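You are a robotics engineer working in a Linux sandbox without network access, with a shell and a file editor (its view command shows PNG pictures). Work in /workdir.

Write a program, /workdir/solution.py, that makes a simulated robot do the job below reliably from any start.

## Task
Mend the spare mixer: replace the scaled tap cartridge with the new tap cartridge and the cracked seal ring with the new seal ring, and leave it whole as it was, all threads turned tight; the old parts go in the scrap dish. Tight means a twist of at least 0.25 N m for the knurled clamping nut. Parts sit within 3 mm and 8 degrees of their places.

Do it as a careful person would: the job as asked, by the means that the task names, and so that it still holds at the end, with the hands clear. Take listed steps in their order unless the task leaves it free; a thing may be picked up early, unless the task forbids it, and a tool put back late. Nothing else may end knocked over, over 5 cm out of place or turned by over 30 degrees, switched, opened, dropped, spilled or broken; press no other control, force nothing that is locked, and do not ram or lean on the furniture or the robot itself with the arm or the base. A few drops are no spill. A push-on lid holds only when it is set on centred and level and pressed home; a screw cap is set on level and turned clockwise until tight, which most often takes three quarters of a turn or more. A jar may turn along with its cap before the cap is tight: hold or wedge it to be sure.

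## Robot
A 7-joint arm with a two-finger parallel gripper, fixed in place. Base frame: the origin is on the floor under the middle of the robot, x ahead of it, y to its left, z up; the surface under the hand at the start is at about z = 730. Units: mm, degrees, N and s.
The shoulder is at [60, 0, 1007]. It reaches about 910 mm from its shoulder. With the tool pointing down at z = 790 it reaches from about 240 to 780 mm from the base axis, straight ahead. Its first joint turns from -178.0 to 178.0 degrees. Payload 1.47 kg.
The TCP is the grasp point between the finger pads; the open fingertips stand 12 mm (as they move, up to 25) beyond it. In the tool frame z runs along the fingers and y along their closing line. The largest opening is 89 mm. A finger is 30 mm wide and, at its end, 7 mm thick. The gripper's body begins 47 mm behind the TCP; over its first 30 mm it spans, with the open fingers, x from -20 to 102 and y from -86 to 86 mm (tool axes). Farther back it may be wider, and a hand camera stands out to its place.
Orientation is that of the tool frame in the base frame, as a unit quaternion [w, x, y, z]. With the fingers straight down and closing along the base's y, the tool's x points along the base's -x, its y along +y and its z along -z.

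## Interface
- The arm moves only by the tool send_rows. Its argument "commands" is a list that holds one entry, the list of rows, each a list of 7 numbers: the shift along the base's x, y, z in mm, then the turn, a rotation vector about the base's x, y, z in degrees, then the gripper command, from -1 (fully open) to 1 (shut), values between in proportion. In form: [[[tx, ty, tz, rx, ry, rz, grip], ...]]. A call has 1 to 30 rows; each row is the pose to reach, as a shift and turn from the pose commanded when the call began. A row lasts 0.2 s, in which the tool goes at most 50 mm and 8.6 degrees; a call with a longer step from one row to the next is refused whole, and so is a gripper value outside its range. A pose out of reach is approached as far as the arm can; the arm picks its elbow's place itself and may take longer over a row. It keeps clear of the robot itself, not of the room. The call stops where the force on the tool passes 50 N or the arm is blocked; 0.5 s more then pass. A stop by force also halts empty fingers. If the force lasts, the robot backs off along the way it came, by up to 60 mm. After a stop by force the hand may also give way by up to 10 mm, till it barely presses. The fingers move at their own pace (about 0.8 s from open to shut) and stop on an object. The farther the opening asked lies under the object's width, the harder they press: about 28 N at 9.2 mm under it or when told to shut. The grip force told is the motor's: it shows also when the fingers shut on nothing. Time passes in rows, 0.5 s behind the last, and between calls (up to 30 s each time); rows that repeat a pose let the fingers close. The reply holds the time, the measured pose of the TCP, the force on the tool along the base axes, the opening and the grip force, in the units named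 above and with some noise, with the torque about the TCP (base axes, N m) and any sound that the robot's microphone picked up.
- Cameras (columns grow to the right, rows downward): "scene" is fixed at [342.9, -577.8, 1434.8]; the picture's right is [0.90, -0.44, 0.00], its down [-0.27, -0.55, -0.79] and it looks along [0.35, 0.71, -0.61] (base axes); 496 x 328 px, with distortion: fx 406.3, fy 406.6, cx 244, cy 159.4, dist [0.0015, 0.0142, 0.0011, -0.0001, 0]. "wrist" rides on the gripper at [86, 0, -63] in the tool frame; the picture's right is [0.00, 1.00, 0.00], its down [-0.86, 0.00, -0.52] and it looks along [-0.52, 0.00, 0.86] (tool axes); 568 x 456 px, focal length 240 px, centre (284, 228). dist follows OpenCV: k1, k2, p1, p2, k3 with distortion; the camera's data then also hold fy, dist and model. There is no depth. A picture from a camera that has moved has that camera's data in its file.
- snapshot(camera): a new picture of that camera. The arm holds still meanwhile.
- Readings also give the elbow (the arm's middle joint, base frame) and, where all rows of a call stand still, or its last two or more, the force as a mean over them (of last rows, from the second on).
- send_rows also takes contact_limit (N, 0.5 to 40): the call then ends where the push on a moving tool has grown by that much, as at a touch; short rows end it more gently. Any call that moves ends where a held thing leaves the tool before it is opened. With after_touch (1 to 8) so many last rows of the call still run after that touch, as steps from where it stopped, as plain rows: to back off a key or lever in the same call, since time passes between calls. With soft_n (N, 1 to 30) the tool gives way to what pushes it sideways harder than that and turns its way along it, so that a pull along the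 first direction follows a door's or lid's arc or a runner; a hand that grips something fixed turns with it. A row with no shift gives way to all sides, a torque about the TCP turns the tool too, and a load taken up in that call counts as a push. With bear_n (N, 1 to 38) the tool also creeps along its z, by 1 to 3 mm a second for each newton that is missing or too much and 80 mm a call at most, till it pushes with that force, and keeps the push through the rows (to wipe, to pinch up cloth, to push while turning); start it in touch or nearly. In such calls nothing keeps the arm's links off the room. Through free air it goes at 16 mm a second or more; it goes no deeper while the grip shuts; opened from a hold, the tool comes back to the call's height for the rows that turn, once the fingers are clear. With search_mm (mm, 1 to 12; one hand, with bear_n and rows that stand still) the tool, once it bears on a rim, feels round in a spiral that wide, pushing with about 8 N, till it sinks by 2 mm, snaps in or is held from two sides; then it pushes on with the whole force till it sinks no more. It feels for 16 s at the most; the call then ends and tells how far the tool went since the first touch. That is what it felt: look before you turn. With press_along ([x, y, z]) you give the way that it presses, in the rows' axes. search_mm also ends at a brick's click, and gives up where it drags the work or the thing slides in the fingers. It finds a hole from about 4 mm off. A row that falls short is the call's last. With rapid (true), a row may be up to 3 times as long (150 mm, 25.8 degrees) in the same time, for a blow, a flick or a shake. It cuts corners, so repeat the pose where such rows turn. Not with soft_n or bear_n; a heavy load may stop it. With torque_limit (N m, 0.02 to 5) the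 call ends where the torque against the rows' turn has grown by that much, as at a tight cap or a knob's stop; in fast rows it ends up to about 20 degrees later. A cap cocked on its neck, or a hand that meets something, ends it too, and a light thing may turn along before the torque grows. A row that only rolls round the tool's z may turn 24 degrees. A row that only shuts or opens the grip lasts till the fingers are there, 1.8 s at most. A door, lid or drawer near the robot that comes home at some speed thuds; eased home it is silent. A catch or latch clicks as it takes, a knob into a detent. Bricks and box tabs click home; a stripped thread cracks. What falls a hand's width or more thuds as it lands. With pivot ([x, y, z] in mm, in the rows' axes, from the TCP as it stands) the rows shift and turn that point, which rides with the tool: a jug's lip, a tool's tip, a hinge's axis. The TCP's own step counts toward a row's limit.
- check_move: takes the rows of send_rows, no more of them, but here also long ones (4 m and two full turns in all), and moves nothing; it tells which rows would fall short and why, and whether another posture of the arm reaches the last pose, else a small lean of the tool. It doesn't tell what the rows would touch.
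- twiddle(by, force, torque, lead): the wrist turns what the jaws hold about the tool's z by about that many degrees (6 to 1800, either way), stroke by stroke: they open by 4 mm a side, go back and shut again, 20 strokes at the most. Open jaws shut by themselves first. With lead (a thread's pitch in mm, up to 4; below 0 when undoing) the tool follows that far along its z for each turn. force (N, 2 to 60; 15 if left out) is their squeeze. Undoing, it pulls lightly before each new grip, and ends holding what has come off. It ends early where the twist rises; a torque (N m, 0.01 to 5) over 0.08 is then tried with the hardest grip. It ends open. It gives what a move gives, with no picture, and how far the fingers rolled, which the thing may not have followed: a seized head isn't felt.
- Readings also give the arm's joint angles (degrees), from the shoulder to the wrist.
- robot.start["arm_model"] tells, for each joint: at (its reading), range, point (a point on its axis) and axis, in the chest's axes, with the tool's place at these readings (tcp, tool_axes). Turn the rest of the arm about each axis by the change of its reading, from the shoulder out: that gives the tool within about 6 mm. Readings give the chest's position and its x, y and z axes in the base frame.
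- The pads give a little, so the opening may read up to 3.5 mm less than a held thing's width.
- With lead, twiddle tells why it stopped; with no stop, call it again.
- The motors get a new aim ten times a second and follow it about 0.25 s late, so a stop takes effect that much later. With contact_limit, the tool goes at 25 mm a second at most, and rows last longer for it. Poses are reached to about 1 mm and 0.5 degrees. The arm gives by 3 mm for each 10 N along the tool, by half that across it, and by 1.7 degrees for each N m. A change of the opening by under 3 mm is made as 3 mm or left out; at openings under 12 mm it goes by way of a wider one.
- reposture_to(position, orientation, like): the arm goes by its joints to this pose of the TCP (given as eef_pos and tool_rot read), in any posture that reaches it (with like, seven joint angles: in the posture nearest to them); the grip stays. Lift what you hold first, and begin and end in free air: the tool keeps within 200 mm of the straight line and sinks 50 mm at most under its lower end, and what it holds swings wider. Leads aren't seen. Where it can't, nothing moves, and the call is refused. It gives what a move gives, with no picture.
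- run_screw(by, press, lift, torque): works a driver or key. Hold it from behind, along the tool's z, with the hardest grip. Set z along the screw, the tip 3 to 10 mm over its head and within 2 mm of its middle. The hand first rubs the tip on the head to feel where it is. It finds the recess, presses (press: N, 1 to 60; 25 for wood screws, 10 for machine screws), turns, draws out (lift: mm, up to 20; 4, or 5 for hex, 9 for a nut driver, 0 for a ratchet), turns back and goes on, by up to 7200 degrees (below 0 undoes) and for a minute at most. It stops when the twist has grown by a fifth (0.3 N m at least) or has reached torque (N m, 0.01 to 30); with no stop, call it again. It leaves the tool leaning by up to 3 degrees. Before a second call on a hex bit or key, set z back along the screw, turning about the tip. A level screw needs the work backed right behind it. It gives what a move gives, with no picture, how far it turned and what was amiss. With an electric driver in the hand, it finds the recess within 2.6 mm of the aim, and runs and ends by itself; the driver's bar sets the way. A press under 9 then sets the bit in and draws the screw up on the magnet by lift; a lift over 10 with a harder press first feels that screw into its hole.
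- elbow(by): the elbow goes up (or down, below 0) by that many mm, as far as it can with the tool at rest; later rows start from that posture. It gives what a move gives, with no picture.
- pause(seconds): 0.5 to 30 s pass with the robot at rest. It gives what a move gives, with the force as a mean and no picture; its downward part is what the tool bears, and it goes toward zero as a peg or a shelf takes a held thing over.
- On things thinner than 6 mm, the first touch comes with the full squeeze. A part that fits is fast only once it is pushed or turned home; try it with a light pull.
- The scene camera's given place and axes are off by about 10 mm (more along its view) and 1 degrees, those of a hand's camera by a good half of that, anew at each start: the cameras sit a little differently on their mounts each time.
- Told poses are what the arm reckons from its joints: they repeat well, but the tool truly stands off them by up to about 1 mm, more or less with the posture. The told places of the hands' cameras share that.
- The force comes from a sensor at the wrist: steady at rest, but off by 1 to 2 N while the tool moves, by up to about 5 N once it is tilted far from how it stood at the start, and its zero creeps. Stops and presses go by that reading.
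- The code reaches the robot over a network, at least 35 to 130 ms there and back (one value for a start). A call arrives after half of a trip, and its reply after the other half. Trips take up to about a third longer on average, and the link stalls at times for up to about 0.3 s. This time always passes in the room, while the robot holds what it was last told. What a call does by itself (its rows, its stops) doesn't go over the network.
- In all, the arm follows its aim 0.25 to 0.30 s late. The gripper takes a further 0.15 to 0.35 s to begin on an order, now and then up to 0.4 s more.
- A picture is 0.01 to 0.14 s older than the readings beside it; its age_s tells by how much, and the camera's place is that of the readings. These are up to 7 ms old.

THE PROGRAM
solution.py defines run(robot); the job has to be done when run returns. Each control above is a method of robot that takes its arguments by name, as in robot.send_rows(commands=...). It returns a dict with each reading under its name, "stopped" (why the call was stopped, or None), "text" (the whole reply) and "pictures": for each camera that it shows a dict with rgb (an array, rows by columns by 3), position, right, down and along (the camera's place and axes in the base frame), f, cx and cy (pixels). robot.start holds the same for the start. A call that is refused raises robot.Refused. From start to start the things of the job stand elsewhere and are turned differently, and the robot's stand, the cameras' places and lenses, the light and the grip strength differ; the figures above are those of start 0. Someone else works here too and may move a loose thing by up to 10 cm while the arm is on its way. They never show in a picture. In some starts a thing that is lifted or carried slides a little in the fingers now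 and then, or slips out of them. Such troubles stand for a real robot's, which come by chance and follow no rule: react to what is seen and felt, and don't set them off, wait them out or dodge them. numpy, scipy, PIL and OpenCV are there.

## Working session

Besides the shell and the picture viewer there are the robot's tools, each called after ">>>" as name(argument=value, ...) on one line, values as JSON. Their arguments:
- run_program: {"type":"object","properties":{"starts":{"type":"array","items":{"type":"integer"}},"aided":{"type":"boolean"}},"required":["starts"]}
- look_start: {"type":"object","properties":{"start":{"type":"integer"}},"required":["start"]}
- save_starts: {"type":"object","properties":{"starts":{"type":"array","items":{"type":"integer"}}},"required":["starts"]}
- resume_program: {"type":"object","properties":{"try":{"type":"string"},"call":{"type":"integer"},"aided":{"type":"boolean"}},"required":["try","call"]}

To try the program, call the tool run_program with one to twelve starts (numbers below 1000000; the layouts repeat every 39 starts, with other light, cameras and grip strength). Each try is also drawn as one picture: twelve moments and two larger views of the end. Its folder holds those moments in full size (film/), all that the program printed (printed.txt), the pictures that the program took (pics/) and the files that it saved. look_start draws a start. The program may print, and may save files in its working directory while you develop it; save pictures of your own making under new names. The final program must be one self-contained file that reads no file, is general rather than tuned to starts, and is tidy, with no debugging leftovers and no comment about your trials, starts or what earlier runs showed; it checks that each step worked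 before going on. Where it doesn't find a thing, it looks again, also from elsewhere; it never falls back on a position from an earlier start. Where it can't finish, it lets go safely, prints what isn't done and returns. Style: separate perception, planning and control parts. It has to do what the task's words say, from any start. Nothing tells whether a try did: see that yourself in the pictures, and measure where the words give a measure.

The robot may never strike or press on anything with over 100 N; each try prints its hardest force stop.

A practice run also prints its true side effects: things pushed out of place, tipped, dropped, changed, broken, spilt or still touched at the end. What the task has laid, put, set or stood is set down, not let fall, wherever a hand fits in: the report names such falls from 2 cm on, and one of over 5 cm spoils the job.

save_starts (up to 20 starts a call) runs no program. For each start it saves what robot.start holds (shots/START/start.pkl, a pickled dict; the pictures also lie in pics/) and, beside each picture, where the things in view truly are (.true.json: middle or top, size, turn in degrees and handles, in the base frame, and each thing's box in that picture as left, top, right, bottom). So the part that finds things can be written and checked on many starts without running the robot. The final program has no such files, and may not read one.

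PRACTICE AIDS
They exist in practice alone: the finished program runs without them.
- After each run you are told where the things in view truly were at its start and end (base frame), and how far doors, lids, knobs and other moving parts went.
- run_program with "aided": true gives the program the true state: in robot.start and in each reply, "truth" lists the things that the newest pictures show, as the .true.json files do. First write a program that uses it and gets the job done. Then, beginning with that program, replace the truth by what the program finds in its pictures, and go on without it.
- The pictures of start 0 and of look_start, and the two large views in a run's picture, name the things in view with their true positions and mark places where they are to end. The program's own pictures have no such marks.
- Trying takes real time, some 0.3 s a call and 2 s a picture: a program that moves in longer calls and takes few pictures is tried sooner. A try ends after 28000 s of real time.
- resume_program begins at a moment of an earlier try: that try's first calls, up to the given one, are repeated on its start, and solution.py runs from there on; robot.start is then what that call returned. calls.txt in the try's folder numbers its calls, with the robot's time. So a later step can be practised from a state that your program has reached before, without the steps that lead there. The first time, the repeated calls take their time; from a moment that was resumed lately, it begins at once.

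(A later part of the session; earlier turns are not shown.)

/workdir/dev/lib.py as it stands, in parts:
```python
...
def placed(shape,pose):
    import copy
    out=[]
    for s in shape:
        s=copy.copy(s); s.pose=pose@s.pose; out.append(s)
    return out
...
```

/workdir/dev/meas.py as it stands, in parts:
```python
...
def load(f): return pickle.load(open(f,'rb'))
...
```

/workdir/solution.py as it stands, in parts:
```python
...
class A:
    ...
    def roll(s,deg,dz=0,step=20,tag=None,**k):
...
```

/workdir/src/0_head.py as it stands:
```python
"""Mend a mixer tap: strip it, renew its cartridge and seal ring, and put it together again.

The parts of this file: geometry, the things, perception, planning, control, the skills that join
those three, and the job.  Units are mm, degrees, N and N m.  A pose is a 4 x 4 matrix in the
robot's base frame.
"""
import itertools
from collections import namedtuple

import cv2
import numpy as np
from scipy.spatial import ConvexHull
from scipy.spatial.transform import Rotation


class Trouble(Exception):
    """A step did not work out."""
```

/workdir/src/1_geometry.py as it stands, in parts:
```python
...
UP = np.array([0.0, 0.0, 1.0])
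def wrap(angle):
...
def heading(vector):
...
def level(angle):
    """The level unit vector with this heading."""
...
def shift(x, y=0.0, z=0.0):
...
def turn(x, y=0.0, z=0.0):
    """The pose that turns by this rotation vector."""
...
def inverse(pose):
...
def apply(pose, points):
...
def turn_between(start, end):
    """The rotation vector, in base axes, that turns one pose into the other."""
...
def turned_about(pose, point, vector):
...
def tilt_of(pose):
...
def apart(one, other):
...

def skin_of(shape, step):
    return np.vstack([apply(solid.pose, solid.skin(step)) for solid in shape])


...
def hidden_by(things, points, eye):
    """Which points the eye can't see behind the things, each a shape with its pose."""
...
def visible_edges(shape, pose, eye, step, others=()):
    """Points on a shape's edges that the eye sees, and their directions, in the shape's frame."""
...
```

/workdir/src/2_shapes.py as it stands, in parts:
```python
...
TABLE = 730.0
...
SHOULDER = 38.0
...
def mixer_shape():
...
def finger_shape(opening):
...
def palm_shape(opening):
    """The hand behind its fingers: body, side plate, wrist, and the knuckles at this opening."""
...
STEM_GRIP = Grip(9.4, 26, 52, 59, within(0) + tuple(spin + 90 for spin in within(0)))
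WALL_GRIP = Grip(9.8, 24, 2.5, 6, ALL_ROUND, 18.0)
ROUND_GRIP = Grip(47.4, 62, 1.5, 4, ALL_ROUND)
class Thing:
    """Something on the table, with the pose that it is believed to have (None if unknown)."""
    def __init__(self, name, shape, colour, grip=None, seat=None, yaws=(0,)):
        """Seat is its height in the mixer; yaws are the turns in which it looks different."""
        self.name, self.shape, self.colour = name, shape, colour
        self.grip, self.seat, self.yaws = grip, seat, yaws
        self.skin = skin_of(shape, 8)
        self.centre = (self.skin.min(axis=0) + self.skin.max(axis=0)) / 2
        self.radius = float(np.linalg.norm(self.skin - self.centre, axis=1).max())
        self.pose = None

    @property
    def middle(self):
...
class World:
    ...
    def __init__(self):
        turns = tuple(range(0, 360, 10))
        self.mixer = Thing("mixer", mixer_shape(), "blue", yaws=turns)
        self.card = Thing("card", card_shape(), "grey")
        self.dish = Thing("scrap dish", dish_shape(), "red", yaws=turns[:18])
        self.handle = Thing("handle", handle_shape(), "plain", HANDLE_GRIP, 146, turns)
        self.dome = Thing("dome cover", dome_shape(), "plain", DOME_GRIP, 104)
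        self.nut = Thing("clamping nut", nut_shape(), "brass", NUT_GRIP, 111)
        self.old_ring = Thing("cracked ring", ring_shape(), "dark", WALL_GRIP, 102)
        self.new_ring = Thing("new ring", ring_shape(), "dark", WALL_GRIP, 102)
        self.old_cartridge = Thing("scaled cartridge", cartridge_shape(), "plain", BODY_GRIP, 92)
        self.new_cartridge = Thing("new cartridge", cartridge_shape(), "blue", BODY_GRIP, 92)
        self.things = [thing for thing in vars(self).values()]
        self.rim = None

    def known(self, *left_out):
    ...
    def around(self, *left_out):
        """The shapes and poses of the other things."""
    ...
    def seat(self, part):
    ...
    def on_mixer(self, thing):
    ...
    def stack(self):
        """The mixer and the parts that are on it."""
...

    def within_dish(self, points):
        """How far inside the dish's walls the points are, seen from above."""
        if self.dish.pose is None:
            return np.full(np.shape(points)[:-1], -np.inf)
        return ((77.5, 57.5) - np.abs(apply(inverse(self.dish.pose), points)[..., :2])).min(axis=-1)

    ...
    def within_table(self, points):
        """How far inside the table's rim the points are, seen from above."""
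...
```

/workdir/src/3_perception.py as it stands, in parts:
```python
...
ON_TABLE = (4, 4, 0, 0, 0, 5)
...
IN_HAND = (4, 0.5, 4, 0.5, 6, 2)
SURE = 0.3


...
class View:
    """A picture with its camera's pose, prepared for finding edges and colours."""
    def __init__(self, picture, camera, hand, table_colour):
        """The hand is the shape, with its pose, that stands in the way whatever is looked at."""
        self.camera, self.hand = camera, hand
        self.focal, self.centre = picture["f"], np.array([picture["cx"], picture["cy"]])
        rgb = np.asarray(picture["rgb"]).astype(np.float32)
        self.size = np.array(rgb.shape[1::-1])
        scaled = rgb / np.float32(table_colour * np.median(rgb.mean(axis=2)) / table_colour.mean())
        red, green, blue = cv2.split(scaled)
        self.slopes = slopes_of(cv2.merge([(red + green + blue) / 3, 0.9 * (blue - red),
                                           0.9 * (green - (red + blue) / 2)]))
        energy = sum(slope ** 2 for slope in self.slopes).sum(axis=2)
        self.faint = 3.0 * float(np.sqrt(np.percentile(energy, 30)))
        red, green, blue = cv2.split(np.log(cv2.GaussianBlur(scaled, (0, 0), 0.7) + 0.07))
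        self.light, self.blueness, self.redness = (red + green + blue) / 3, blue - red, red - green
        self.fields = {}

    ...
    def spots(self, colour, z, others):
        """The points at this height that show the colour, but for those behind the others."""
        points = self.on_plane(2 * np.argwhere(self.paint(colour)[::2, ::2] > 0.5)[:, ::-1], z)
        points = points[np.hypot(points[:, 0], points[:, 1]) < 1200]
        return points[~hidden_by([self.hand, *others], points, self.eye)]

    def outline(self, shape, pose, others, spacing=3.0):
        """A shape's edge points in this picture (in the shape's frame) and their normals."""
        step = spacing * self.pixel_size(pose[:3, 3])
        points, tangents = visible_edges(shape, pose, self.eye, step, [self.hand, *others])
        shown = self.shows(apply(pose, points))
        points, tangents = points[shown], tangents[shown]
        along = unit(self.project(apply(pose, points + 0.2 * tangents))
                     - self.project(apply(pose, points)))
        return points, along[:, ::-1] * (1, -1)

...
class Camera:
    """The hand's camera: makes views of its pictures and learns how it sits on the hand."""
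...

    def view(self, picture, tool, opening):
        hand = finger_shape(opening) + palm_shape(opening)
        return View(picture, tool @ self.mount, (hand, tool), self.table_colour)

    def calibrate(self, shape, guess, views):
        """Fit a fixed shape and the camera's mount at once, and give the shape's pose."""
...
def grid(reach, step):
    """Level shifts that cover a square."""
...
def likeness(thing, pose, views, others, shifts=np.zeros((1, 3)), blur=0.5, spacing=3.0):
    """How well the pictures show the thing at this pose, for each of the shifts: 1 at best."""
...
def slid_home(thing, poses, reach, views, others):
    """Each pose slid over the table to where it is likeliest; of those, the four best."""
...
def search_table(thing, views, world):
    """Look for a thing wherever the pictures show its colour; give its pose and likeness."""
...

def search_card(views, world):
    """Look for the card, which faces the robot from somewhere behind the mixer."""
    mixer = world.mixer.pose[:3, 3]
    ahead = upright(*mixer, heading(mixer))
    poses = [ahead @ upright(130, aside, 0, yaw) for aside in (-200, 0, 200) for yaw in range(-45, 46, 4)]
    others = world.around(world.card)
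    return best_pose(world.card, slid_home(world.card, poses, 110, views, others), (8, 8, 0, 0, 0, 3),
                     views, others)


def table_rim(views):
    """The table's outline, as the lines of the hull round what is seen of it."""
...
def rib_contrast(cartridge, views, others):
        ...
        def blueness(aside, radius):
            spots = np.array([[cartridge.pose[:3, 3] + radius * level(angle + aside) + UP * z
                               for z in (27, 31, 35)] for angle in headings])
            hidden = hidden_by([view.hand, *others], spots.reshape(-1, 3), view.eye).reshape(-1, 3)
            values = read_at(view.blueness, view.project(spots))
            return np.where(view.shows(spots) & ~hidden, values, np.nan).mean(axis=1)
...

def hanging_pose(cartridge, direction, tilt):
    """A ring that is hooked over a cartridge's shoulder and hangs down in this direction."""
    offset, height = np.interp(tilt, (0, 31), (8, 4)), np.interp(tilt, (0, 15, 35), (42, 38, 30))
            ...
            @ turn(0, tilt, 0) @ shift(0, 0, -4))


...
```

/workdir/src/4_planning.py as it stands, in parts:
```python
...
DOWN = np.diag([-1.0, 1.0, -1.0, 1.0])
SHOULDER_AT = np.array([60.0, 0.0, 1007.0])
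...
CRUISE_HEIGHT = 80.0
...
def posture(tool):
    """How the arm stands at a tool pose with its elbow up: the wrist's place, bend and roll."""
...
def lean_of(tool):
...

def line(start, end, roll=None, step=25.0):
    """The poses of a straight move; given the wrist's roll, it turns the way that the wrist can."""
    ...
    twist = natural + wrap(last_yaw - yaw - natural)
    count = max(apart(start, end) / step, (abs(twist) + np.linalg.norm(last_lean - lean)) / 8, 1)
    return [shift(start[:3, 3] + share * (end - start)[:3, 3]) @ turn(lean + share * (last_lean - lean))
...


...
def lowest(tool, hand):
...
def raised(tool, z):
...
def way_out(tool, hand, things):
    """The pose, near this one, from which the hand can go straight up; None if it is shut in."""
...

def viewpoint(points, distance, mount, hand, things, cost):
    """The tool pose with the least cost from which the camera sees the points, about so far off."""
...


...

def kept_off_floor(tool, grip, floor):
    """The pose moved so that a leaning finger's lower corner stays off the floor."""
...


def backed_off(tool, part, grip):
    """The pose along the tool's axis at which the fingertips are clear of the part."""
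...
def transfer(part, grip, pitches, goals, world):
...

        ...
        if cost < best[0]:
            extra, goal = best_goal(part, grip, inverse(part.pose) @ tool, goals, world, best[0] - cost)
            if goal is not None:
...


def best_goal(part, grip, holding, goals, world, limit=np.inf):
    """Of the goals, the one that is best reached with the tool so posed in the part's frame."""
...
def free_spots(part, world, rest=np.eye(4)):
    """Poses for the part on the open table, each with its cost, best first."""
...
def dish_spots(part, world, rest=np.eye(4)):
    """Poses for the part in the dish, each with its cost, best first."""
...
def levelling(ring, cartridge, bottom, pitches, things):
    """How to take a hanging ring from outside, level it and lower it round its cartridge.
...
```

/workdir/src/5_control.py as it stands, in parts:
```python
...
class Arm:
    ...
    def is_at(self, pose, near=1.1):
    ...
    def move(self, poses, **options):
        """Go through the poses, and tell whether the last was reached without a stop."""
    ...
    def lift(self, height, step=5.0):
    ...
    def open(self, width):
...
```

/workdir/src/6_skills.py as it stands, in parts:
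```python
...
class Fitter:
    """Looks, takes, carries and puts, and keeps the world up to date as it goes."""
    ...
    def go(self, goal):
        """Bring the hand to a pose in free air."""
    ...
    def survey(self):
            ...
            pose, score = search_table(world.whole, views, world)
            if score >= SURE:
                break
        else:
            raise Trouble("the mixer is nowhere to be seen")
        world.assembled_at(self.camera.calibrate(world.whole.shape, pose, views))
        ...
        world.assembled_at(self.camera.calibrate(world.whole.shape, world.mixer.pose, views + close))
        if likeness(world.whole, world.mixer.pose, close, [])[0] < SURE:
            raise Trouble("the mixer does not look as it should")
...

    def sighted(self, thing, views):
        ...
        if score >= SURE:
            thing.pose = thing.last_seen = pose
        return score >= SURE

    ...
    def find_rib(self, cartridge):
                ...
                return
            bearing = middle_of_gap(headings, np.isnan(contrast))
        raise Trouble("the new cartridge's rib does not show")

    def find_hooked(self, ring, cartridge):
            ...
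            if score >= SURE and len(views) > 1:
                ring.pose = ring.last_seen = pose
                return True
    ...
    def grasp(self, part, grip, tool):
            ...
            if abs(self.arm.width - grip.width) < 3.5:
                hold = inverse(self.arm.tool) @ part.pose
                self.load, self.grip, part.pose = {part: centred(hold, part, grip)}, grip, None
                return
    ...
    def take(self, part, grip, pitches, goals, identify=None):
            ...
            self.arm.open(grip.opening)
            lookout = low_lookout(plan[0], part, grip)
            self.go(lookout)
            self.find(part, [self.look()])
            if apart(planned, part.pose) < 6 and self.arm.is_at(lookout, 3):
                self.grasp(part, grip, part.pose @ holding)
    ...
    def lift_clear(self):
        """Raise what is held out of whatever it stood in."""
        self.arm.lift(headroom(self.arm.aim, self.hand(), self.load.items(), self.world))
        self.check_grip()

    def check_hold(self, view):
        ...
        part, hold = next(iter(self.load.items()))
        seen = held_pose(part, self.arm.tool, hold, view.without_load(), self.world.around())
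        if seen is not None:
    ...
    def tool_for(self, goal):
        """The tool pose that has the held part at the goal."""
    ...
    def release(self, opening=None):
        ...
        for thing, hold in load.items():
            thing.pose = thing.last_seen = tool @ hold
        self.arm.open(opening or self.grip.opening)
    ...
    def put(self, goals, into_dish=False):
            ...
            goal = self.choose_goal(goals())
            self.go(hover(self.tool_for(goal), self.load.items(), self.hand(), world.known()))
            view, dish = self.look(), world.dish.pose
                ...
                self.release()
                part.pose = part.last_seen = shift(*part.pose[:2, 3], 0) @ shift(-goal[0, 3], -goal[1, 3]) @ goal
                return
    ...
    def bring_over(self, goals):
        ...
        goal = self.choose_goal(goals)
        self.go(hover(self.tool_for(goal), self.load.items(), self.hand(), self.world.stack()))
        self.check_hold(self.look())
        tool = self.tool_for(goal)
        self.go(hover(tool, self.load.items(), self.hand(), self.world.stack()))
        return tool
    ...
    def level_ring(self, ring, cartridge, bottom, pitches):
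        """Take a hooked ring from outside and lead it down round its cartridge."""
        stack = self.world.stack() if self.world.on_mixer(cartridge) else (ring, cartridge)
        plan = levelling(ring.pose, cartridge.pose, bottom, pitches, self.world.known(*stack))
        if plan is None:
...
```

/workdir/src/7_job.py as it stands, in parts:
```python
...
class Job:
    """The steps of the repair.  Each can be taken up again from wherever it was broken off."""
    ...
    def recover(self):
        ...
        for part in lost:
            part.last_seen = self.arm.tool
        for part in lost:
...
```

```bash
cd /workdir; python3 - <<'E'
import re
def sub(f,a,b,n=1):
    s=open(f).read(); assert s.count(a)>=1,(f,a); open(f,'w').write(s.replace(a,b) if n==0 else s.replace(a,b,n))
f='src/0_head.py'
sub(f,"import itertools\n","import copy\nimport itertools\n")
f='src/1_geometry.py'
sub(f,'''def skin_of(''','''def placed(shape, pose):
    solids = [copy.copy(solid) for solid in shape]
    for solid in solids:
        solid.pose = pose @ solid.pose
    return solids


def skin_of(''')
f='src/2_shapes.py'
sub(f,"ALL_ROUND, 18.0)","ALL_ROUND, 18.6)")
sub(f,'''        self.pose = None

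    @property''','''        self.round = all(isinstance(solid, Lathe) for solid in shape)
        self.pose = self.last_place = None

    @property''')
sub(f,'''        self.things = [thing for thing in vars(self).values()]
        self.rim = None
''','''        self.things = list(vars(self).values())
        outer = [solid for part in (self.dome, self.handle) for solid in placed(part.shape, shift(0, 0, part.seat))]
        self.whole = Thing("whole mixer", mixer_shape() + outer, "blue", yaws=turns)
        self.rim = None

    def assembled_at(self, pose):
        self.mixer.pose = pose
        for part in (self.handle, self.dome, self.nut, self.old_ring, self.old_cartridge):
            part.pose = self.seat(part)

    def place(self, thing, pose):
        """Note where a thing is; what is in the dish goes with it."""
        if thing is self.dish and thing.pose is not None:
            pose = pose @ turn(0, 0, 180) if pose[:3, 0] @ thing.pose[:3, 0] < 0 else pose
            for part in filter(self.in_dish, self.known(thing)):
                self.place(part, pose @ inverse(thing.pose) @ part.pose)
        thing.pose, thing.last_place = pose, apply(pose, thing.centre)
''')
sub(f,'''    def within_dish(''','''    def loose(self):
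        return [thing for thing in self.known(self.card) if not self.on_mixer(thing)]

    def in_dish(self, thing):
        return self.within_dish(thing.middle) > 3 and thing.middle[2] < TABLE + 60

    def within_dish(''')
f='src/3_perception.py'
sub(f,'''"""The hand is the shape, with its pose, that stands in the way whatever is looked at."""''','''"""The hand lists the shapes, with their poses, that come along with the camera."""''')
sub(f,"hidden_by([self.hand, *others], points","hidden_by([*self.hand, *others], points")
sub(f,'''        points, tangents = visible_edges(shape, pose, self.eye, step, [self.hand, *others])''','''        nearby = [other for other in self.hand if other[0] is not shape]
        points, tangents = visible_edges(shape, pose, self.eye, step, [*nearby, *others])''')
sub(f,"hidden_by([view.hand, *others]","hidden_by([*view.hand, *others]")
sub(f,'''    def view(self, picture, tool, opening):
        hand = finger_shape(opening) + palm_shape(opening)
        return View(picture, tool @ self.mount, (hand, tool), self.table_colour)''','''    def view(self, picture, tool, opening, load=()):
        hand = [(finger_shape(opening) + palm_shape(opening), tool),
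                *((thing.shape, tool @ hold) for thing, hold in load)]
        return View(picture, tool @ self.mount, hand, self.table_colour)''')
sub(f,'''def search_card(''','''def locate(thing, views, world):
    """The pose and likeness of a loose thing: where it is thought to be, or else anywhere."""
    others, near = world.around(thing), (None, -1.0)
    if thing.pose is not None:
        near = best_pose(thing, slid_home(thing, [thing.pose], 8, views, others), ON_TABLE, views, others)
    return near if near[1] >= PLAIN else max(near, search_table(thing, views, world), key=lambda found: found[1])


def held_pose(part, tool, hold, view, others):
    """The pose of a part that has plainly slid in the fingers, or None."""
    guesses = [tool @ shift(across, 0, along) @ turned_about(hold, (0, 0, 15), (0, tilt, 0))
               for across in (0, -4, 4) for along in (0, -4, 4, 8) for tilt in (0, -15, 15)]
    pose, score = best_pose(part, guesses, IN_HAND, [view], others, tool)
    slid = apart(pose, tool @ hold) > 1.2 or np.linalg.norm(turn_between(pose, tool @ hold)) > 3
    return pose if slid and score > max(SURE, likeness(part, tool @ hold, [view], others)[0] + 0.08) else None


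def search_card(''')
sub(f,"SURE = 0.3\n","SURE, PLAIN = 0.3, 0.45\n")
sub(f,'''def hanging_pose(''','''def least_seen(headings, contrast):
    """The heading that lies farthest from those that were seen."""
    seen = headings[~np.isnan(contrast)]
    return headings[np.abs(wrap(headings[:, None] - seen)).min(axis=1, initial=180).argmax()]


def is_hooked(ring, cartridge):
    """Whether the ring is caught somewhere up the cartridge."""
    if ring.pose is None:
        return False
    middle = apply(inverse(cartridge.pose), ring.middle)
    return np.hypot(*middle[:2]) < 15 and middle[2] > 22


def hanging_pose(''')
f='src/4_planning.py'
sub(f,"def line(start, end, roll=None, step=25.0):","def line(start, end, roll=None, step=25.0, turning=8.0):")
sub(f,"np.linalg.norm(last_lean - lean)) / 8, 1)","np.linalg.norm(last_lean - lean)) / turning, 1)")
sub(f,'''def viewpoint(''','''def high_lookout(bearing, roll):
    """A pose close to the robot and high over the table, with the wrist at this roll."""
    return shift(380 * level(bearing) + UP * (TABLE + 370)) @ turn(0, 0, bearing - roll - 180) @ DOWN


def low_lookout(tool, hand, things):
    """The pose on the way out from this one where the hand is just above all loose things."""
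    out = way_out(tool, hand, things)
    if out is None:
        raise Trouble("there is no free way for the hand")
    return raised(out, out[2, 3] + TABLE + CRUISE_HEIGHT - lowest(out, hand))


def over_stack(tool, load, world):
    """The pose straight over this one at which the load is clear of the mixer."""
    top = max(thing.points[:, 2].max() for thing in world.stack())
    return shift(0, 0, max(0.0, top + 16 - min(lowest(tool @ hold, thing.skin) for thing, hold in load))) @ tool


def hunting_grounds(thing, world):
    """Where to look for a missing thing: places, each with a distance and bearings to look from."""
    mixer = world.mixer.pose[:3, 3]
    if thing.last_place is not None:
        for bearing in (-70, 70):
            yield np.r_[thing.last_place[:2], TABLE + 20], 250, (bearing,)
    places = mixer + grid(400, 200)
    reach = np.linalg.norm((places - SHOULDER_AT)[:, :2], axis=1)
    places = places[(reach > 300) & (reach < 760) & (world.within_table(places) > 90)]
    for place in sorted(places, key=lambda place: np.linalg.norm(place - mixer)):
        yield place, 280, (-80, 80)


def viewpoint(''')
sub(f,'''def kept_off_floor(''','''def unspun(holding, part):
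    """The tool's pose in the frame of a part; a round part's frame is turned to the hand."""
    return turn(0, 0, 90 - heading(holding[:3, 1])) @ holding if part.round else holding


def hold_of(part, grip, tool):
    """The part's pose in the hand once the fingers have drawn it to their middle."""
    hold = inverse(unspun(inverse(part.pose) @ tool, part))
    return shift(0, -grip.aside - apply(hold, (0, 0, grip.pinch))[1], 0) @ hold


def kept_off_floor(''')
sub(f,"best_goal(part, grip, inverse(part.pose) @ tool, goals, world, best[0] - cost)","best_goal(part, grip, unspun(inverse(part.pose) @ tool, part), goals, world, best[0] - cost)")
s=open(f).read()
s+='''

def unhooking_spots(cartridge, rider, world):
    """Where to stand a cartridge so that the ring that rides on it can be led down; best first."""
    options, things = [], world.known()
    for extra, spots in ((0, dish_spots(cartridge, world)[:120]), (80, free_spots(cartridge, world)[:48])):
        for cost, pose in spots:
            plan = levelling(pose @ rider, pose, pose[2, 3] + 1, (0, 0.5, 1), things)
            if plan:
                options.append((extra + cost + plan[0], pose))
    return sorted(options, key=lambda option: option[0])


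def hooking_spots(cartridge, world):
    """Where on a fitted cartridge's shoulder a ring can be laid by its wall; best first.

    The ring lies to one side, which leaves room for the finger that is inside it.
    """
    options, things = [], world.known(cartridge, world.new_ring)
    for side in (0, 90, 180):
        pose = cartridge.pose @ turn(0, 0, side - 90) @ shift(0, 7.3, SHOULDER)
        plan = levelling(hanging_pose(cartridge.pose, heading(pose[:3, 1]), 32), cartridge.pose,
                         world.seat(world.new_ring)[2, 3], (0, 0.5, 1), things)
        if plan:
            options.append((plan[0], pose))
    return sorted(options, key=lambda option: option[0])
'''
open(f,'w').write(s)
f='src/6_skills.py'
sub(f,"thing.pose = thing.last_seen = pose","self.world.place(thing, pose)")
sub(f,"ring.pose = ring.last_seen = pose","self.world.place(ring, pose)")
sub(f,"middle_of_gap(headings, np.isnan(contrast))","least_seen(headings, contrast)")
sub(f,'''                hold = inverse(self.arm.tool) @ part.pose
                self.load, self.grip, part.pose = {part: centred(hold, part, grip)}, grip, None''','''                self.load, self.grip, part.pose = {part: hold_of(part, grip, self.arm.tool)}, grip, None''')
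sub(f,'''            lookout = low_lookout(plan[0], part, grip)
            self.go(lookout)
''','''            self.go(low_lookout(backed_off(plan[0], part, grip), self.hand(), self.world.known()))
''')
sub(f," and self.arm.is_at(lookout, 3):",":")
sub(f,'''        self.arm.lift(headroom(self.arm.aim, self.hand(), self.load.items(), self.world))
''','''        clear = shift(0, 0, 12) @ self.arm.aim
        if np.linalg.norm((clear - self.world.mixer.pose)[:2, 3]) < 45:
            clear = over_stack(clear, self.load.items(), self.world)
        self.arm.move(line(self.arm.aim, clear, step=6.0))
''')
sub(f,"view.without_load()","view")
sub(f,"thing.pose = thing.last_seen = tool @ hold","self.world.place(thing, tool @ hold)")
sub(f,"self.go(hover(self.tool_for(goal), self.load.items(), self.hand(), world.known()))","self.go(low_lookout(shift(0, 0, 30) @ self.tool_for(goal), self.hand(), world.known()))")
sub(f,"part.pose = part.last_seen = shift(*part.pose[:2, 3], 0) @ shift(-goal[0, 3], -goal[1, 3]) @ goal","world.place(part, goal)")
sub(f,"self.go(hover(self.tool_for(goal), self.load.items(), self.hand(), self.world.stack()))","self.go(over_stack(self.tool_for(goal), self.load.items(), self.world))")
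sub(f,"self.go(hover(tool, self.load.items(), self.hand(), self.world.stack()))","self.go(over_stack(tool, self.load.items(), self.world))")
sub(f,'''        stack = self.world.stack() if self.world.on_mixer(cartridge) else (ring, cartridge)
        plan = levelling(ring.pose, cartridge.pose, bottom, pitches, self.world.known(*stack))''','''        plan = levelling(ring.pose, cartridge.pose, bottom, pitches, self.world.known(ring, cartridge))''')
f='src/7_job.py'
sub(f,"part.last_seen = self.arm.tool","part.last_place = self.arm.tool[:3, 3]")
E
cat > dev/debug.py <<'E'


# ---------------- development overlay ----------------
import pickle, time, traceback
np.set_printoptions(precision=1, suppress=True, linewidth=220)
NAMES = {"handle": "tap handle", "dome cover": "dome cover", "clamping nut": "knurled clamping nut", "cracked ring": "cracked seal ring",
         "new ring": "new seal ring", "scaled cartridge": "scaled tap cartridge", "new cartridge": "new tap cartridge", "scrap dish": "scrap dish"}
DBG = dict(calls=0, truth={}, pics=0, depth=0, log=[], t0=time.process_time())
def say(*a): print(f"{DBG['calls']:4d}", " " * DBG['depth'], *a)
class Spy:
    def __init__(s, r):
        s.r, s.start, s.Refused = r, r.start, r.Refused
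        s.see(r.start)
    def see(s, reply):
        if reply.get('pictures'):
            DBG['truth'] = {t['name']: t for t in reply.get('truth') or []}
    def __getattr__(s, name):
        def call(**k):
            reply = getattr(s.r, name)(**k); DBG['calls'] += 1; s.see(reply)
            if name != 'snapshot':
                ex = [l.split('; the commanded')[0].replace('the force on the tool changed by as much as was asked', 'touch') for l in reply['text'].split('\n') if l.split(':')[0] not in ('time_s', 'eef_pos', 'tool_rot', 'contact_force', 'wrist_torque', 'width', 'gripper_force', 'elbow', 'chest position', 'chest axes', 'joint angles', 'mean force', 'stops so far') and not l.startswith('joints allow')]
                if ex: say('  *', name, {a: b for a, b in k.items() if a != 'commands'}, np.array(reply['eef_pos']), 'F', np.array(reply['contact_force']), 'w', reply['width'], 'j7 %.0f' % reply['joint angles'][6], ' | '.join(ex)[:200])
            return reply
        return call
def truth_of(thing):
    for n, t in DBG['truth'].items():
        if n == NAMES.get(thing.name) or (thing.name == 'clamping nut' and 'nut' in n): return t
def versus(thing, pose):
    if pose is None: return 'none'
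    mid = apply(pose, thing.centre); s = f"{mid} yaw {heading(pose[:3, 0]):.0f} tilt {tilt_of(pose):.0f}"
    t = truth_of(thing)
    if t:
        c = np.array(t.get('centre', t.get('top'))); e = mid - c
        if thing.name == 'scrap dish': e[2] = 0
        s += f" | err {e} truth yaw {t['yaw']:.0f} tilt {t.get('tilt')}" + (' BADEST' if np.linalg.norm(e) > 3 else '')
    return s
def trace(cls, name, after=None, before=None):
    old = getattr(cls, name)
    def new(self, *a, **k):
        if before is not False: say(name, *[x.name for x in a if isinstance(x, Thing)])
        DBG['depth'] += 1
        try: r = old(self, *a, **k)
        except Trouble as e:
            if not getattr(e, 'told', 0): say('TROUBLE', type(e).__name__, e, 'at', self.arm.tool[:3, 3], 'w', self.arm.width); e.told = 1
            raise
        finally: DBG['depth'] -= 1
        if after: after(self, r, *a)
        return r
    setattr(cls, name, new)
def wrapf(name, after):
    old = globals()[name]
    def new(*a, **k):
        t = time.process_time(); r = old(*a, **k); after(r, time.process_time() - t, *a); return r
    globals()[name] = new
_view = Camera.view
def view(self, picture, tool, opening, load=()):
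    v = _view(self, picture, tool, opening, load); v.index = DBG['calls']
    w = DBG['job'].world
    DBG['log'].append(dict(call=DBG['calls'], tool=tool, opening=opening, mount=self.mount, table=self.table_colour, load=[(t.name, h) for t, h in load],
                           poses={t.name: t.pose for t in w.things}, truth=DBG['truth'], rim=w.rim))
    pickle.dump(DBG['log'], open('log.pkl', 'wb'))
    return v
Camera.view = view
wrapf('locate', lambda r, t, thing, views, world: say('locate', thing.name, [v.index for v in views], 'score %.2f' % r[1], versus(thing, r[0]), '%.1fs' % t))
wrapf('search_card', lambda r, t, *a: say('card %.2f' % r[1], r[0][:3, 3], '%.0f' % heading(r[0][:3, 0]), '%.1fs' % t))
_bp = best_pose
def best_pose(thing, guesses, spread, views, others, *a):
    r = _bp(thing, guesses, spread, views, others, *a)
    if spread is not ON_TABLE and thing.name != 'card' or thing.name == 'whole mixer': say('fit', thing.name, [v.index for v in views], 'score %.2f' % r[1], versus(thing, r[0]))
    return r
wrapf('held_pose', lambda r, t, part, tool, hold, view, others: say('hold', 'SLID' if r is not None else 'kept', 'nominal %.2f' % likeness(part, tool @ hold, [view], others)[0], versus(part, tool @ hold)))
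wrapf('rib_contrast', lambda r, t, *a: say('rib %.2f at' % np.nanmax(r[1], initial=-1), r[0][np.nan_to_num(r[1], nan=-9).argmax()] + 90))
wrapf('transfer', lambda r, t, *a: say('transfer', None if r is None else f"lean {lean_of(r[0]):.0f} roll {posture(r[0]).roll:.0f} to {r[1][:3, 3]}", '%.1fs' % t))
trace(Fitter, 'survey', lambda s, r: say('mixer', s.world.mixer.pose[:3, 3], '%.1f' % heading(s.world.mixer.pose[:3, 0]), 'mount', s.camera.mount[:3, 3]))
trace(Fitter, 'grasp', lambda s, r, *a: say(' held w', s.arm.width, s.arm.tool[:3, 3], 'lean %.0f j7 %.0f/%.0f' % (lean_of(s.arm.tool), s.arm.roll, posture(s.arm.tool).roll)))
trace(Fitter, 'find_rib', lambda s, r, c: say(' rib', versus(c, c.pose)))
trace(Fitter, 'lower_onto', lambda s, r, tool, *a: say(' lowered', r, (s.arm.tool - tool)[:3, 3]))
for n in ('take', 'put', 'find_hooked', 'level_ring', 'review', 'bring_over'): trace(Fitter, n)
for n in ('go', 'find'): trace(Fitter, n, before=False)
for n in ('take_off', 'take_out_old_parts', 'scrap_old_parts', 'fit_cartridge', 'fit_ring', 'fit_nut', 'press_on', 'check_work', 'recover', 'give_up'): trace(Job, n)
_init = Job.__init__
def init(self, robot):
    DBG['job'] = self; _init(self, robot)
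Job.__init__ = init
_run = run
def run(robot):
    try: _run(Spy(robot))
    except Exception: print('CRASH', traceback.format_exc())
    import resource
    say('cpu %.0f s, mem %.0f MB' % (time.process_time() - DBG['t0'], resource.getrusage(resource.RUSAGE_SELF).ru_maxrss / 1024))
E
cat > dev/build.sh <<'E'
#!/bin/sh
cd /workdir
cat src/[0-8]_*.py > solution.py
[ "$1" = final ] || cat dev/debug.py >> solution.py
python3 -m py_compile solution.py
E
chmod +x dev/build.sh; dev/build.sh
cat > dev/t6.py <<'E'
import glob,pickle,sys,time,json
import numpy as np,cv2
np.set_printoptions(precision=1,suppress=True,linewidth=200)
for f in sorted(glob.glob('/workdir/src/[0-8]_*.py')): exec(compile(open(f).read(),f,'exec'))
class R: pass
for s in map(int,sys.argv[1:]):
    r=R(); r.start=pickle.load(open(f'shots/{s}/start.pkl','rb'))
    T={}
    for f in glob.glob(f'shots/{s}/pics/*.true.json'):
        for t in json.load(open(f))['things']: T[t['name']]=t
    F=Fitter(r); w=F.world; t0=time.time()
    V=[F.camera.view(F.first_picture,F.arm.tool,F.arm.width)]
    w.rim=table_rim(V); p,q=search_table(w.whole,V,w); t1=time.time()
    o=f"{s} j7 {F.arm.roll:.0f}/{posture(F.arm.tool).roll:.0f} mixer {q:.2f} "
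    if p is not None:
        o+=f"{p[:2,3]-T['dome cover']['centre'][:2]} {wrap(heading(p[:3,0])-T['dome cover']['yaw']):.0f} {t1-t0:.1f}s"
        w.assembled_at(F.camera.calibrate(w.whole.shape,p,V)); c,q=search_card(V,w)
        o+=f" card {q:.2f} {apply(inverse(w.mixer.pose),c[:3,3])} {heading(c[:3,0]):.0f} az {heading(c[:3,3]):.0f} {time.time()-t1:.1f}s"
    print(o,flush=True)
E
python3 dev/t6.py 0 1 2 3 4 5 6 7 8 9 10 11 12 13
```

```text
0 j7 155/160 mixer 0.23 [-9.1  0.6] 1 1.6s card 0.41 [ 62.5 179.5  -0. ] 5 az 0 0.7s
1 j7 141/140 mixer 0.24 [-5.8 -0.3] 1 1.6s card 0.41 [144.9 171.7   0. ] 2 az -10 0.7s
2 j7 -142/-165 mixer 0.21 [ 8.4 -5.4] 1 1.8s card 0.46 [ 22.5 189.8  -0. ] -2 az 2 0.6s
3 j7 -137/-154 mixer 0.24 [-1.1  0.2] -1 1.0s card 0.53 [ 79.  149.6  -0. ] 3 az -5 0.6s
4 j7 128/160 mixer 0.21 [-6.6 -2.2] 0 2.1s card 0.35 [-53.8 142.9   0. ] -4 az 7 0.6s
5 j7 143/143 mixer 0.24 [ 0.2 -7.8] -1 0.9s card 0.37 [ 49.5 151.1   0. ] 1 az -0 0.5s
6 j7 155/158 mixer 0.32 [ 1.  -4.1] 1 1.3s card 0.50 [ 80.1 128.2   0. ] -44 az -54 0.5s
7 j7 -138/-177 mixer 0.25 [-0.5 -4.3] 1 2.2s card 0.39 [-85.8  78.6  -0. ] 1 az 14 0.7s
8 j7 140/139 mixer 0.26 [5.8 2.1] -0 2.0s card 0.30 [-319.3  189.2   -0. ] -15 az 28 0.6s
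9 j7 128/163 mixer 0.20 [ 0.8 -8.3] 0 1.3s card 0.44 [118.1 116.8  -0. ] -3 az 2 0.6s
10 j7 -150/175 mixer 0.22 [11.3  2.5] 1 1.5s card 0.45 [ 53.2 144.9   0. ] 4 az 4 0.6s
11 j7 142/142 mixer 0.27 [ 9.2 -1.9] -1 1.9s card 0.09 [-128.7  116.8    0. ] 12 az 14 0.7s
12 j7 -140/-179 mixer 0.27 [-4.4 -6. ] 1 2.5s card 0.35 [  0.2 162.7   0. ] 1 az 4 0.8s
13 j7 -137/-170 mixer 0.25 [ 4.4 -3.3] -0 2.9s card 0.37 [111.2  88.2   0. ] -10 az -5 0.6s
```

```bash
cd /workdir; python3 - <<'E'
def sub(f,a,b,n=1):
    s=open(f).read(); assert s.count(a)>=1,(f,a); open(f,'w').write(s.replace(a,b) if n==0 else s.replace(a,b,n))
sub('src/3_perception.py',"SURE, PLAIN = 0.3, 0.45","LIKELY, SURE, PLAIN = 0.15, 0.25, 0.4")
sub('src/6_skills.py',"""            if score >= SURE:
                break
        else:
            raise Trouble("the mixer is""","""            if score >= LIKELY:
                break
        else:
            raise Trouble("the mixer is""")
sub('src/6_skills.py',"close, [])[0] < SURE","close, [])[0] < LIKELY")
E
dev/build.sh
```

```text
(no output)
```

>>> run_program(starts=[1,13], aided=true)

```text
start 1: the program ran to its end; ended at 698 s after 285 calls; force stops 0; side effects: none; picture: runs/031_start1/film.png
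truly, at the start (base frame, mm): new tap cartridge middle [714.0, 239.0, 764.0], turned -175.0 degrees; new seal ring middle [506.0, 96.0, 734.0], turned 70.0 degrees; dome cover middle [615.0, 8.0, 854.0], turned -90.0 degrees; tap handle middle [615.0, -31.0, 889.0], turned -90.0 degrees; scrap dish top [632.0, -182.0, 734.0], turned -67.0 degrees
truly, at the end (base frame, mm): dome cover middle [615.0, 8.0, 854.0], turned -78.0 degrees; tap handle middle [616.0, -31.0, 889.0], turned -89.0 degrees; scaled tap cartridge middle [643.0, -208.0, 768.0], turned 174.0 degrees; cracked seal ring middle [643.0, -209.0, 738.0], turned 172.0 degrees; scrap dish top [632.0, -182.0, 734.0], turned -67.0 degrees; scrap dish middle [632.0, -182.0, 744.0], turned -67.0 degrees; tap leaflet middle [862.0, -129.0, 863.0], turned -88.0 degrees
 row 23: touch
 261    lowered True [0.5 0.  0.9]
 262     * send_rows {'contact_limit': 20} [614.8   6.8 903.9] F [-0.1  0.7  0.7] w 43.7 j7 -59 stopped in row 14: touch
 263   TROUBLE Trouble the handle does not snap on at [615.1   6.8 903.5] w 43.7
 263  press_on handle
 263   bring_over
 265    fit handle [265] score 0.46 [615.2 -31.3 918.9] yaw -90 tilt 0 | err [-0.8 -0.3 -0.1] truth yaw -89 tilt 0
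 265    hold kept nominal 0.37 [614.5 -31.4 918.2] yaw -90 tilt 0 | err [-1.5 -0.4 -0.8] truth yaw -89 tilt 0
 265   lower_onto
 266      * send_rows {'contact_limit': 4} [614.8   6.8 903.7] F [0.7 0.4 0.1] w 43.7 j7 -58 stopped in row 23: touch
 266    lowered True [ 0.6 -0.1  0.6]
 267     * send_rows {'contact_limit': 20} [615.    6.8 903.7] F [-0.2  0.5  1. ] w 43.7 j7 -58 stopped in row 14: touch
 268   TROUBLE Trouble the handle does not snap on at [615.1   7.  901.8] w 43.3
 268  press_on handle
 268   bring_over
 270    fit handle [270] score 0.43 [614.8 -31.9 920.7] yaw -89 tilt 0 | err [-0.2 -0.9 -0.3] truth yaw -88 tilt 0
 270    hold SLID nominal 0.12 [614.  -31.6 918.6] yaw -90 tilt 0 | err [-1.  -0.6 -2.4] truth yaw -88 tilt 0
 271   lower_onto
 272      * send_rows {'contact_limit': 4} [614.6   7.2 902.3] F [ 1.9  0.  -0.2] w 43.3 j7 -58 stopped in row 22: touch
 272    lowered True [0.7 0.  1.5]
 273     * send_rows {'contact_limit': 20} [614.9   7.2 902.1] F [1.4 0.1 0.1] w 43.3 j7 -58 stopped in row 14: touch
 274   TROUBLE Trouble the handle does not snap on at [615.2   7.1 901.8] w 43.3
 274  press_on handle
 274   bring_over
 276    fit handle [276] score 0.44 [614.2 -32.2 918.2] yaw -90 tilt 0 | err [-0.8 -1.2  0.2] truth yaw -89 tilt 0
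 276    hold kept nominal 0.41 [614.1 -32.2 918.2] yaw -90 tilt 0 | err [-0.9 -1.2  0.2] truth yaw -89 tilt 0
 276   lower_onto
 277      * send_rows {'contact_limit': 4} [614.8   7.3 902. ] F [1.5 0.1 0.5] w 43.3 j7 -57 stopped in row 22: touch
 277    lowered True [0.9 0.1 1.2]
 278     * send_rows {'contact_limit': 20} [614.9   7.2 902. ] F [1.3 0.2 0.3] w 43.3 j7 -57 stopped in row 14: touch
 279     * send_rows {'contact_limit': 32} [615.    7.2 901.2] F [-7.9 -0.1 22.4] w 43.3 j7 -57 heard: snap
 281  check_work
 285   fit dome cover [283, 285] score 0.30 [615.    7.3 855.1] yaw -90 tilt 0 | err [ 0.  -0.7  1.1] truth yaw -78 tilt 0
 285   fit handle [283, 285] score 0.49 [614.3 -32.2 889.1] yaw -91 tilt 0 | err [-1.7 -1.2  0.1] truth yaw -89 tilt 0
The mixer is mended.
 285  cpu 44 s, mem 263 MB

start 13: the program ran to its end; ended at 718 s after 307 calls; force stops 0; side effects: none; picture: runs/031_start13/film.png
truly, at the start (base frame, mm): new tap cartridge middle [523.0, 268.0, 764.0], turned 6.0 degrees; new seal ring middle [521.0, 97.0, 734.0], turned 177.0 degrees; dome cover middle [615.0, 58.0, 854.0], turned -90.0 degrees; tap handle middle [615.0, 19.0, 889.0], turned -90.0 degrees; scrap dish top [609.0, -200.0, 734.0], turned -122.0 degrees
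truly, at the end (base frame, mm): new seal ring middle [625.0, 184.0, 734.0], turned -138.0 degrees; dome cover middle [615.0, 58.0, 854.0], turned -74.0 degrees; tap handle middle [616.0, 19.0, 889.0], turned -89.0 degrees; scaled tap cartridge middle [602.0, -211.0, 768.0], turned 179.0 degrees; cracked seal ring middle [601.0, -213.0, 738.0], turned -175.0 degrees; scrap dish top [609.0, -200.0, 734.0], turned -122.0 degrees; tap leaflet middle [841.0, -66.0, 863.0], turned -98.0 degrees; scrap dish middle [609.0, -200.0, 744.0], turned -122.0 degrees
owered True [ 0.4 -0.2  0.6]
 283     * send_rows {'contact_limit': 20} [615.1  58.2 903.3] F [-1.3 -0.6  1.4] w 43.5 j7 -55 stopped in row 14: touch
 284   TROUBLE Trouble the handle does not snap on at [615.6  58.3 901.8] w 43.5
 284  press_on handle
 284   bring_over
 286    fit handle [286] score 0.49 [615.5  18.2 919.8] yaw -88 tilt 0 | err [-0.5 -0.8 -0.2] truth yaw -88 tilt 0
 286    hold SLID nominal 0.16 [615.4  18.9 918.4] yaw -89 tilt 0 | err [-0.6 -0.1 -1.6] truth yaw -88 tilt 0
 287   lower_onto
 288      * send_rows {'contact_limit': 4} [615.2  58.9 902.3] F [-0.2 -0.6  0.2] w 43.5 j7 -54 stopped in row 23: touch
 288    lowered True [ 0.3 -0.3  1. ]
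 289     * send_rows {'contact_limit': 20} [615.3  58.8 902.2] F [-1.7 -0.6  1.2] w 43.5 j7 -54 stopped in row 14: touch
 290   TROUBLE Trouble the handle does not snap on at [615.6  59.  901.1] w 43.5
 290  press_on handle
 290   bring_over
 292    fit handle [292] score 0.49 [615.2  19.1 918.6] yaw -89 tilt 0 | err [-0.8  0.1 -0.4] truth yaw -88 tilt 0
 292    hold kept nominal 0.29 [615.   19.4 918.2] yaw -89 tilt 0 | err [-1.   0.4 -0.8] truth yaw -88 tilt 0
 292   lower_onto
 293      * send_rows {'contact_limit': 4} [615.3  59.1 901.4] F [-0.1 -0.4  0.1] w 43.5 j7 -54 stopped in row 23: touch
 293    lowered True [ 0.4 -0.1  0.1]
 294     * send_rows {'contact_limit': 20} [615.4  59.  901.4] F [-1.7 -0.4  1. ] w 43.5 j7 -54 stopped in row 14: touch
 295   TROUBLE Trouble the handle does not snap on at [615.9  59.  900.7] w 43.5
 295  press_on handle
 295   bring_over
 297    fit handle [297] score 0.48 [615.3  18.2 919.4] yaw -89 tilt 0 | err [-1.7 -0.8 -0.6] truth yaw -88 tilt 0
 297    hold SLID nominal 0.18 [615.   18.7 918.3] yaw -89 tilt 0 | err [-2.  -0.3 -1.7] truth yaw -88 tilt 0
 298   lower_onto
 299      * send_rows {'contact_limit': 4} [615.3  59.  900.9] F [-0.2 -0.3  0.2] w 43.2 j7 -53 stopped in row 23: touch
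 299    lowered True [ 0.1 -0.7  0.8]
 300     * send_rows {'contact_limit': 20} [615.4  59.  900.9] F [-1.6 -0.2  1.5] w 43.2 j7 -53 stopped in row 14: touch
 301     * send_rows {'contact_limit': 32} [615.2  59.2 899.3] F [-11.6  -2.5  20.8] w 43.2 j7 -52 heard: snap
 303  check_work
 307   fit dome cover [305, 307] score 0.32 [614.8  58.3 854.7] yaw -90 tilt 0 | err [-0.2  0.3  0.7] truth yaw -74 tilt 0
 307   fit handle [305, 307] score 0.49 [614.3  18.9 888.6] yaw -90 tilt 0 | err [-1.7 -0.1 -0.4] truth yaw -89 tilt 0
The mixer is mended.
 307  cpu 43 s, mem 291 MB
```

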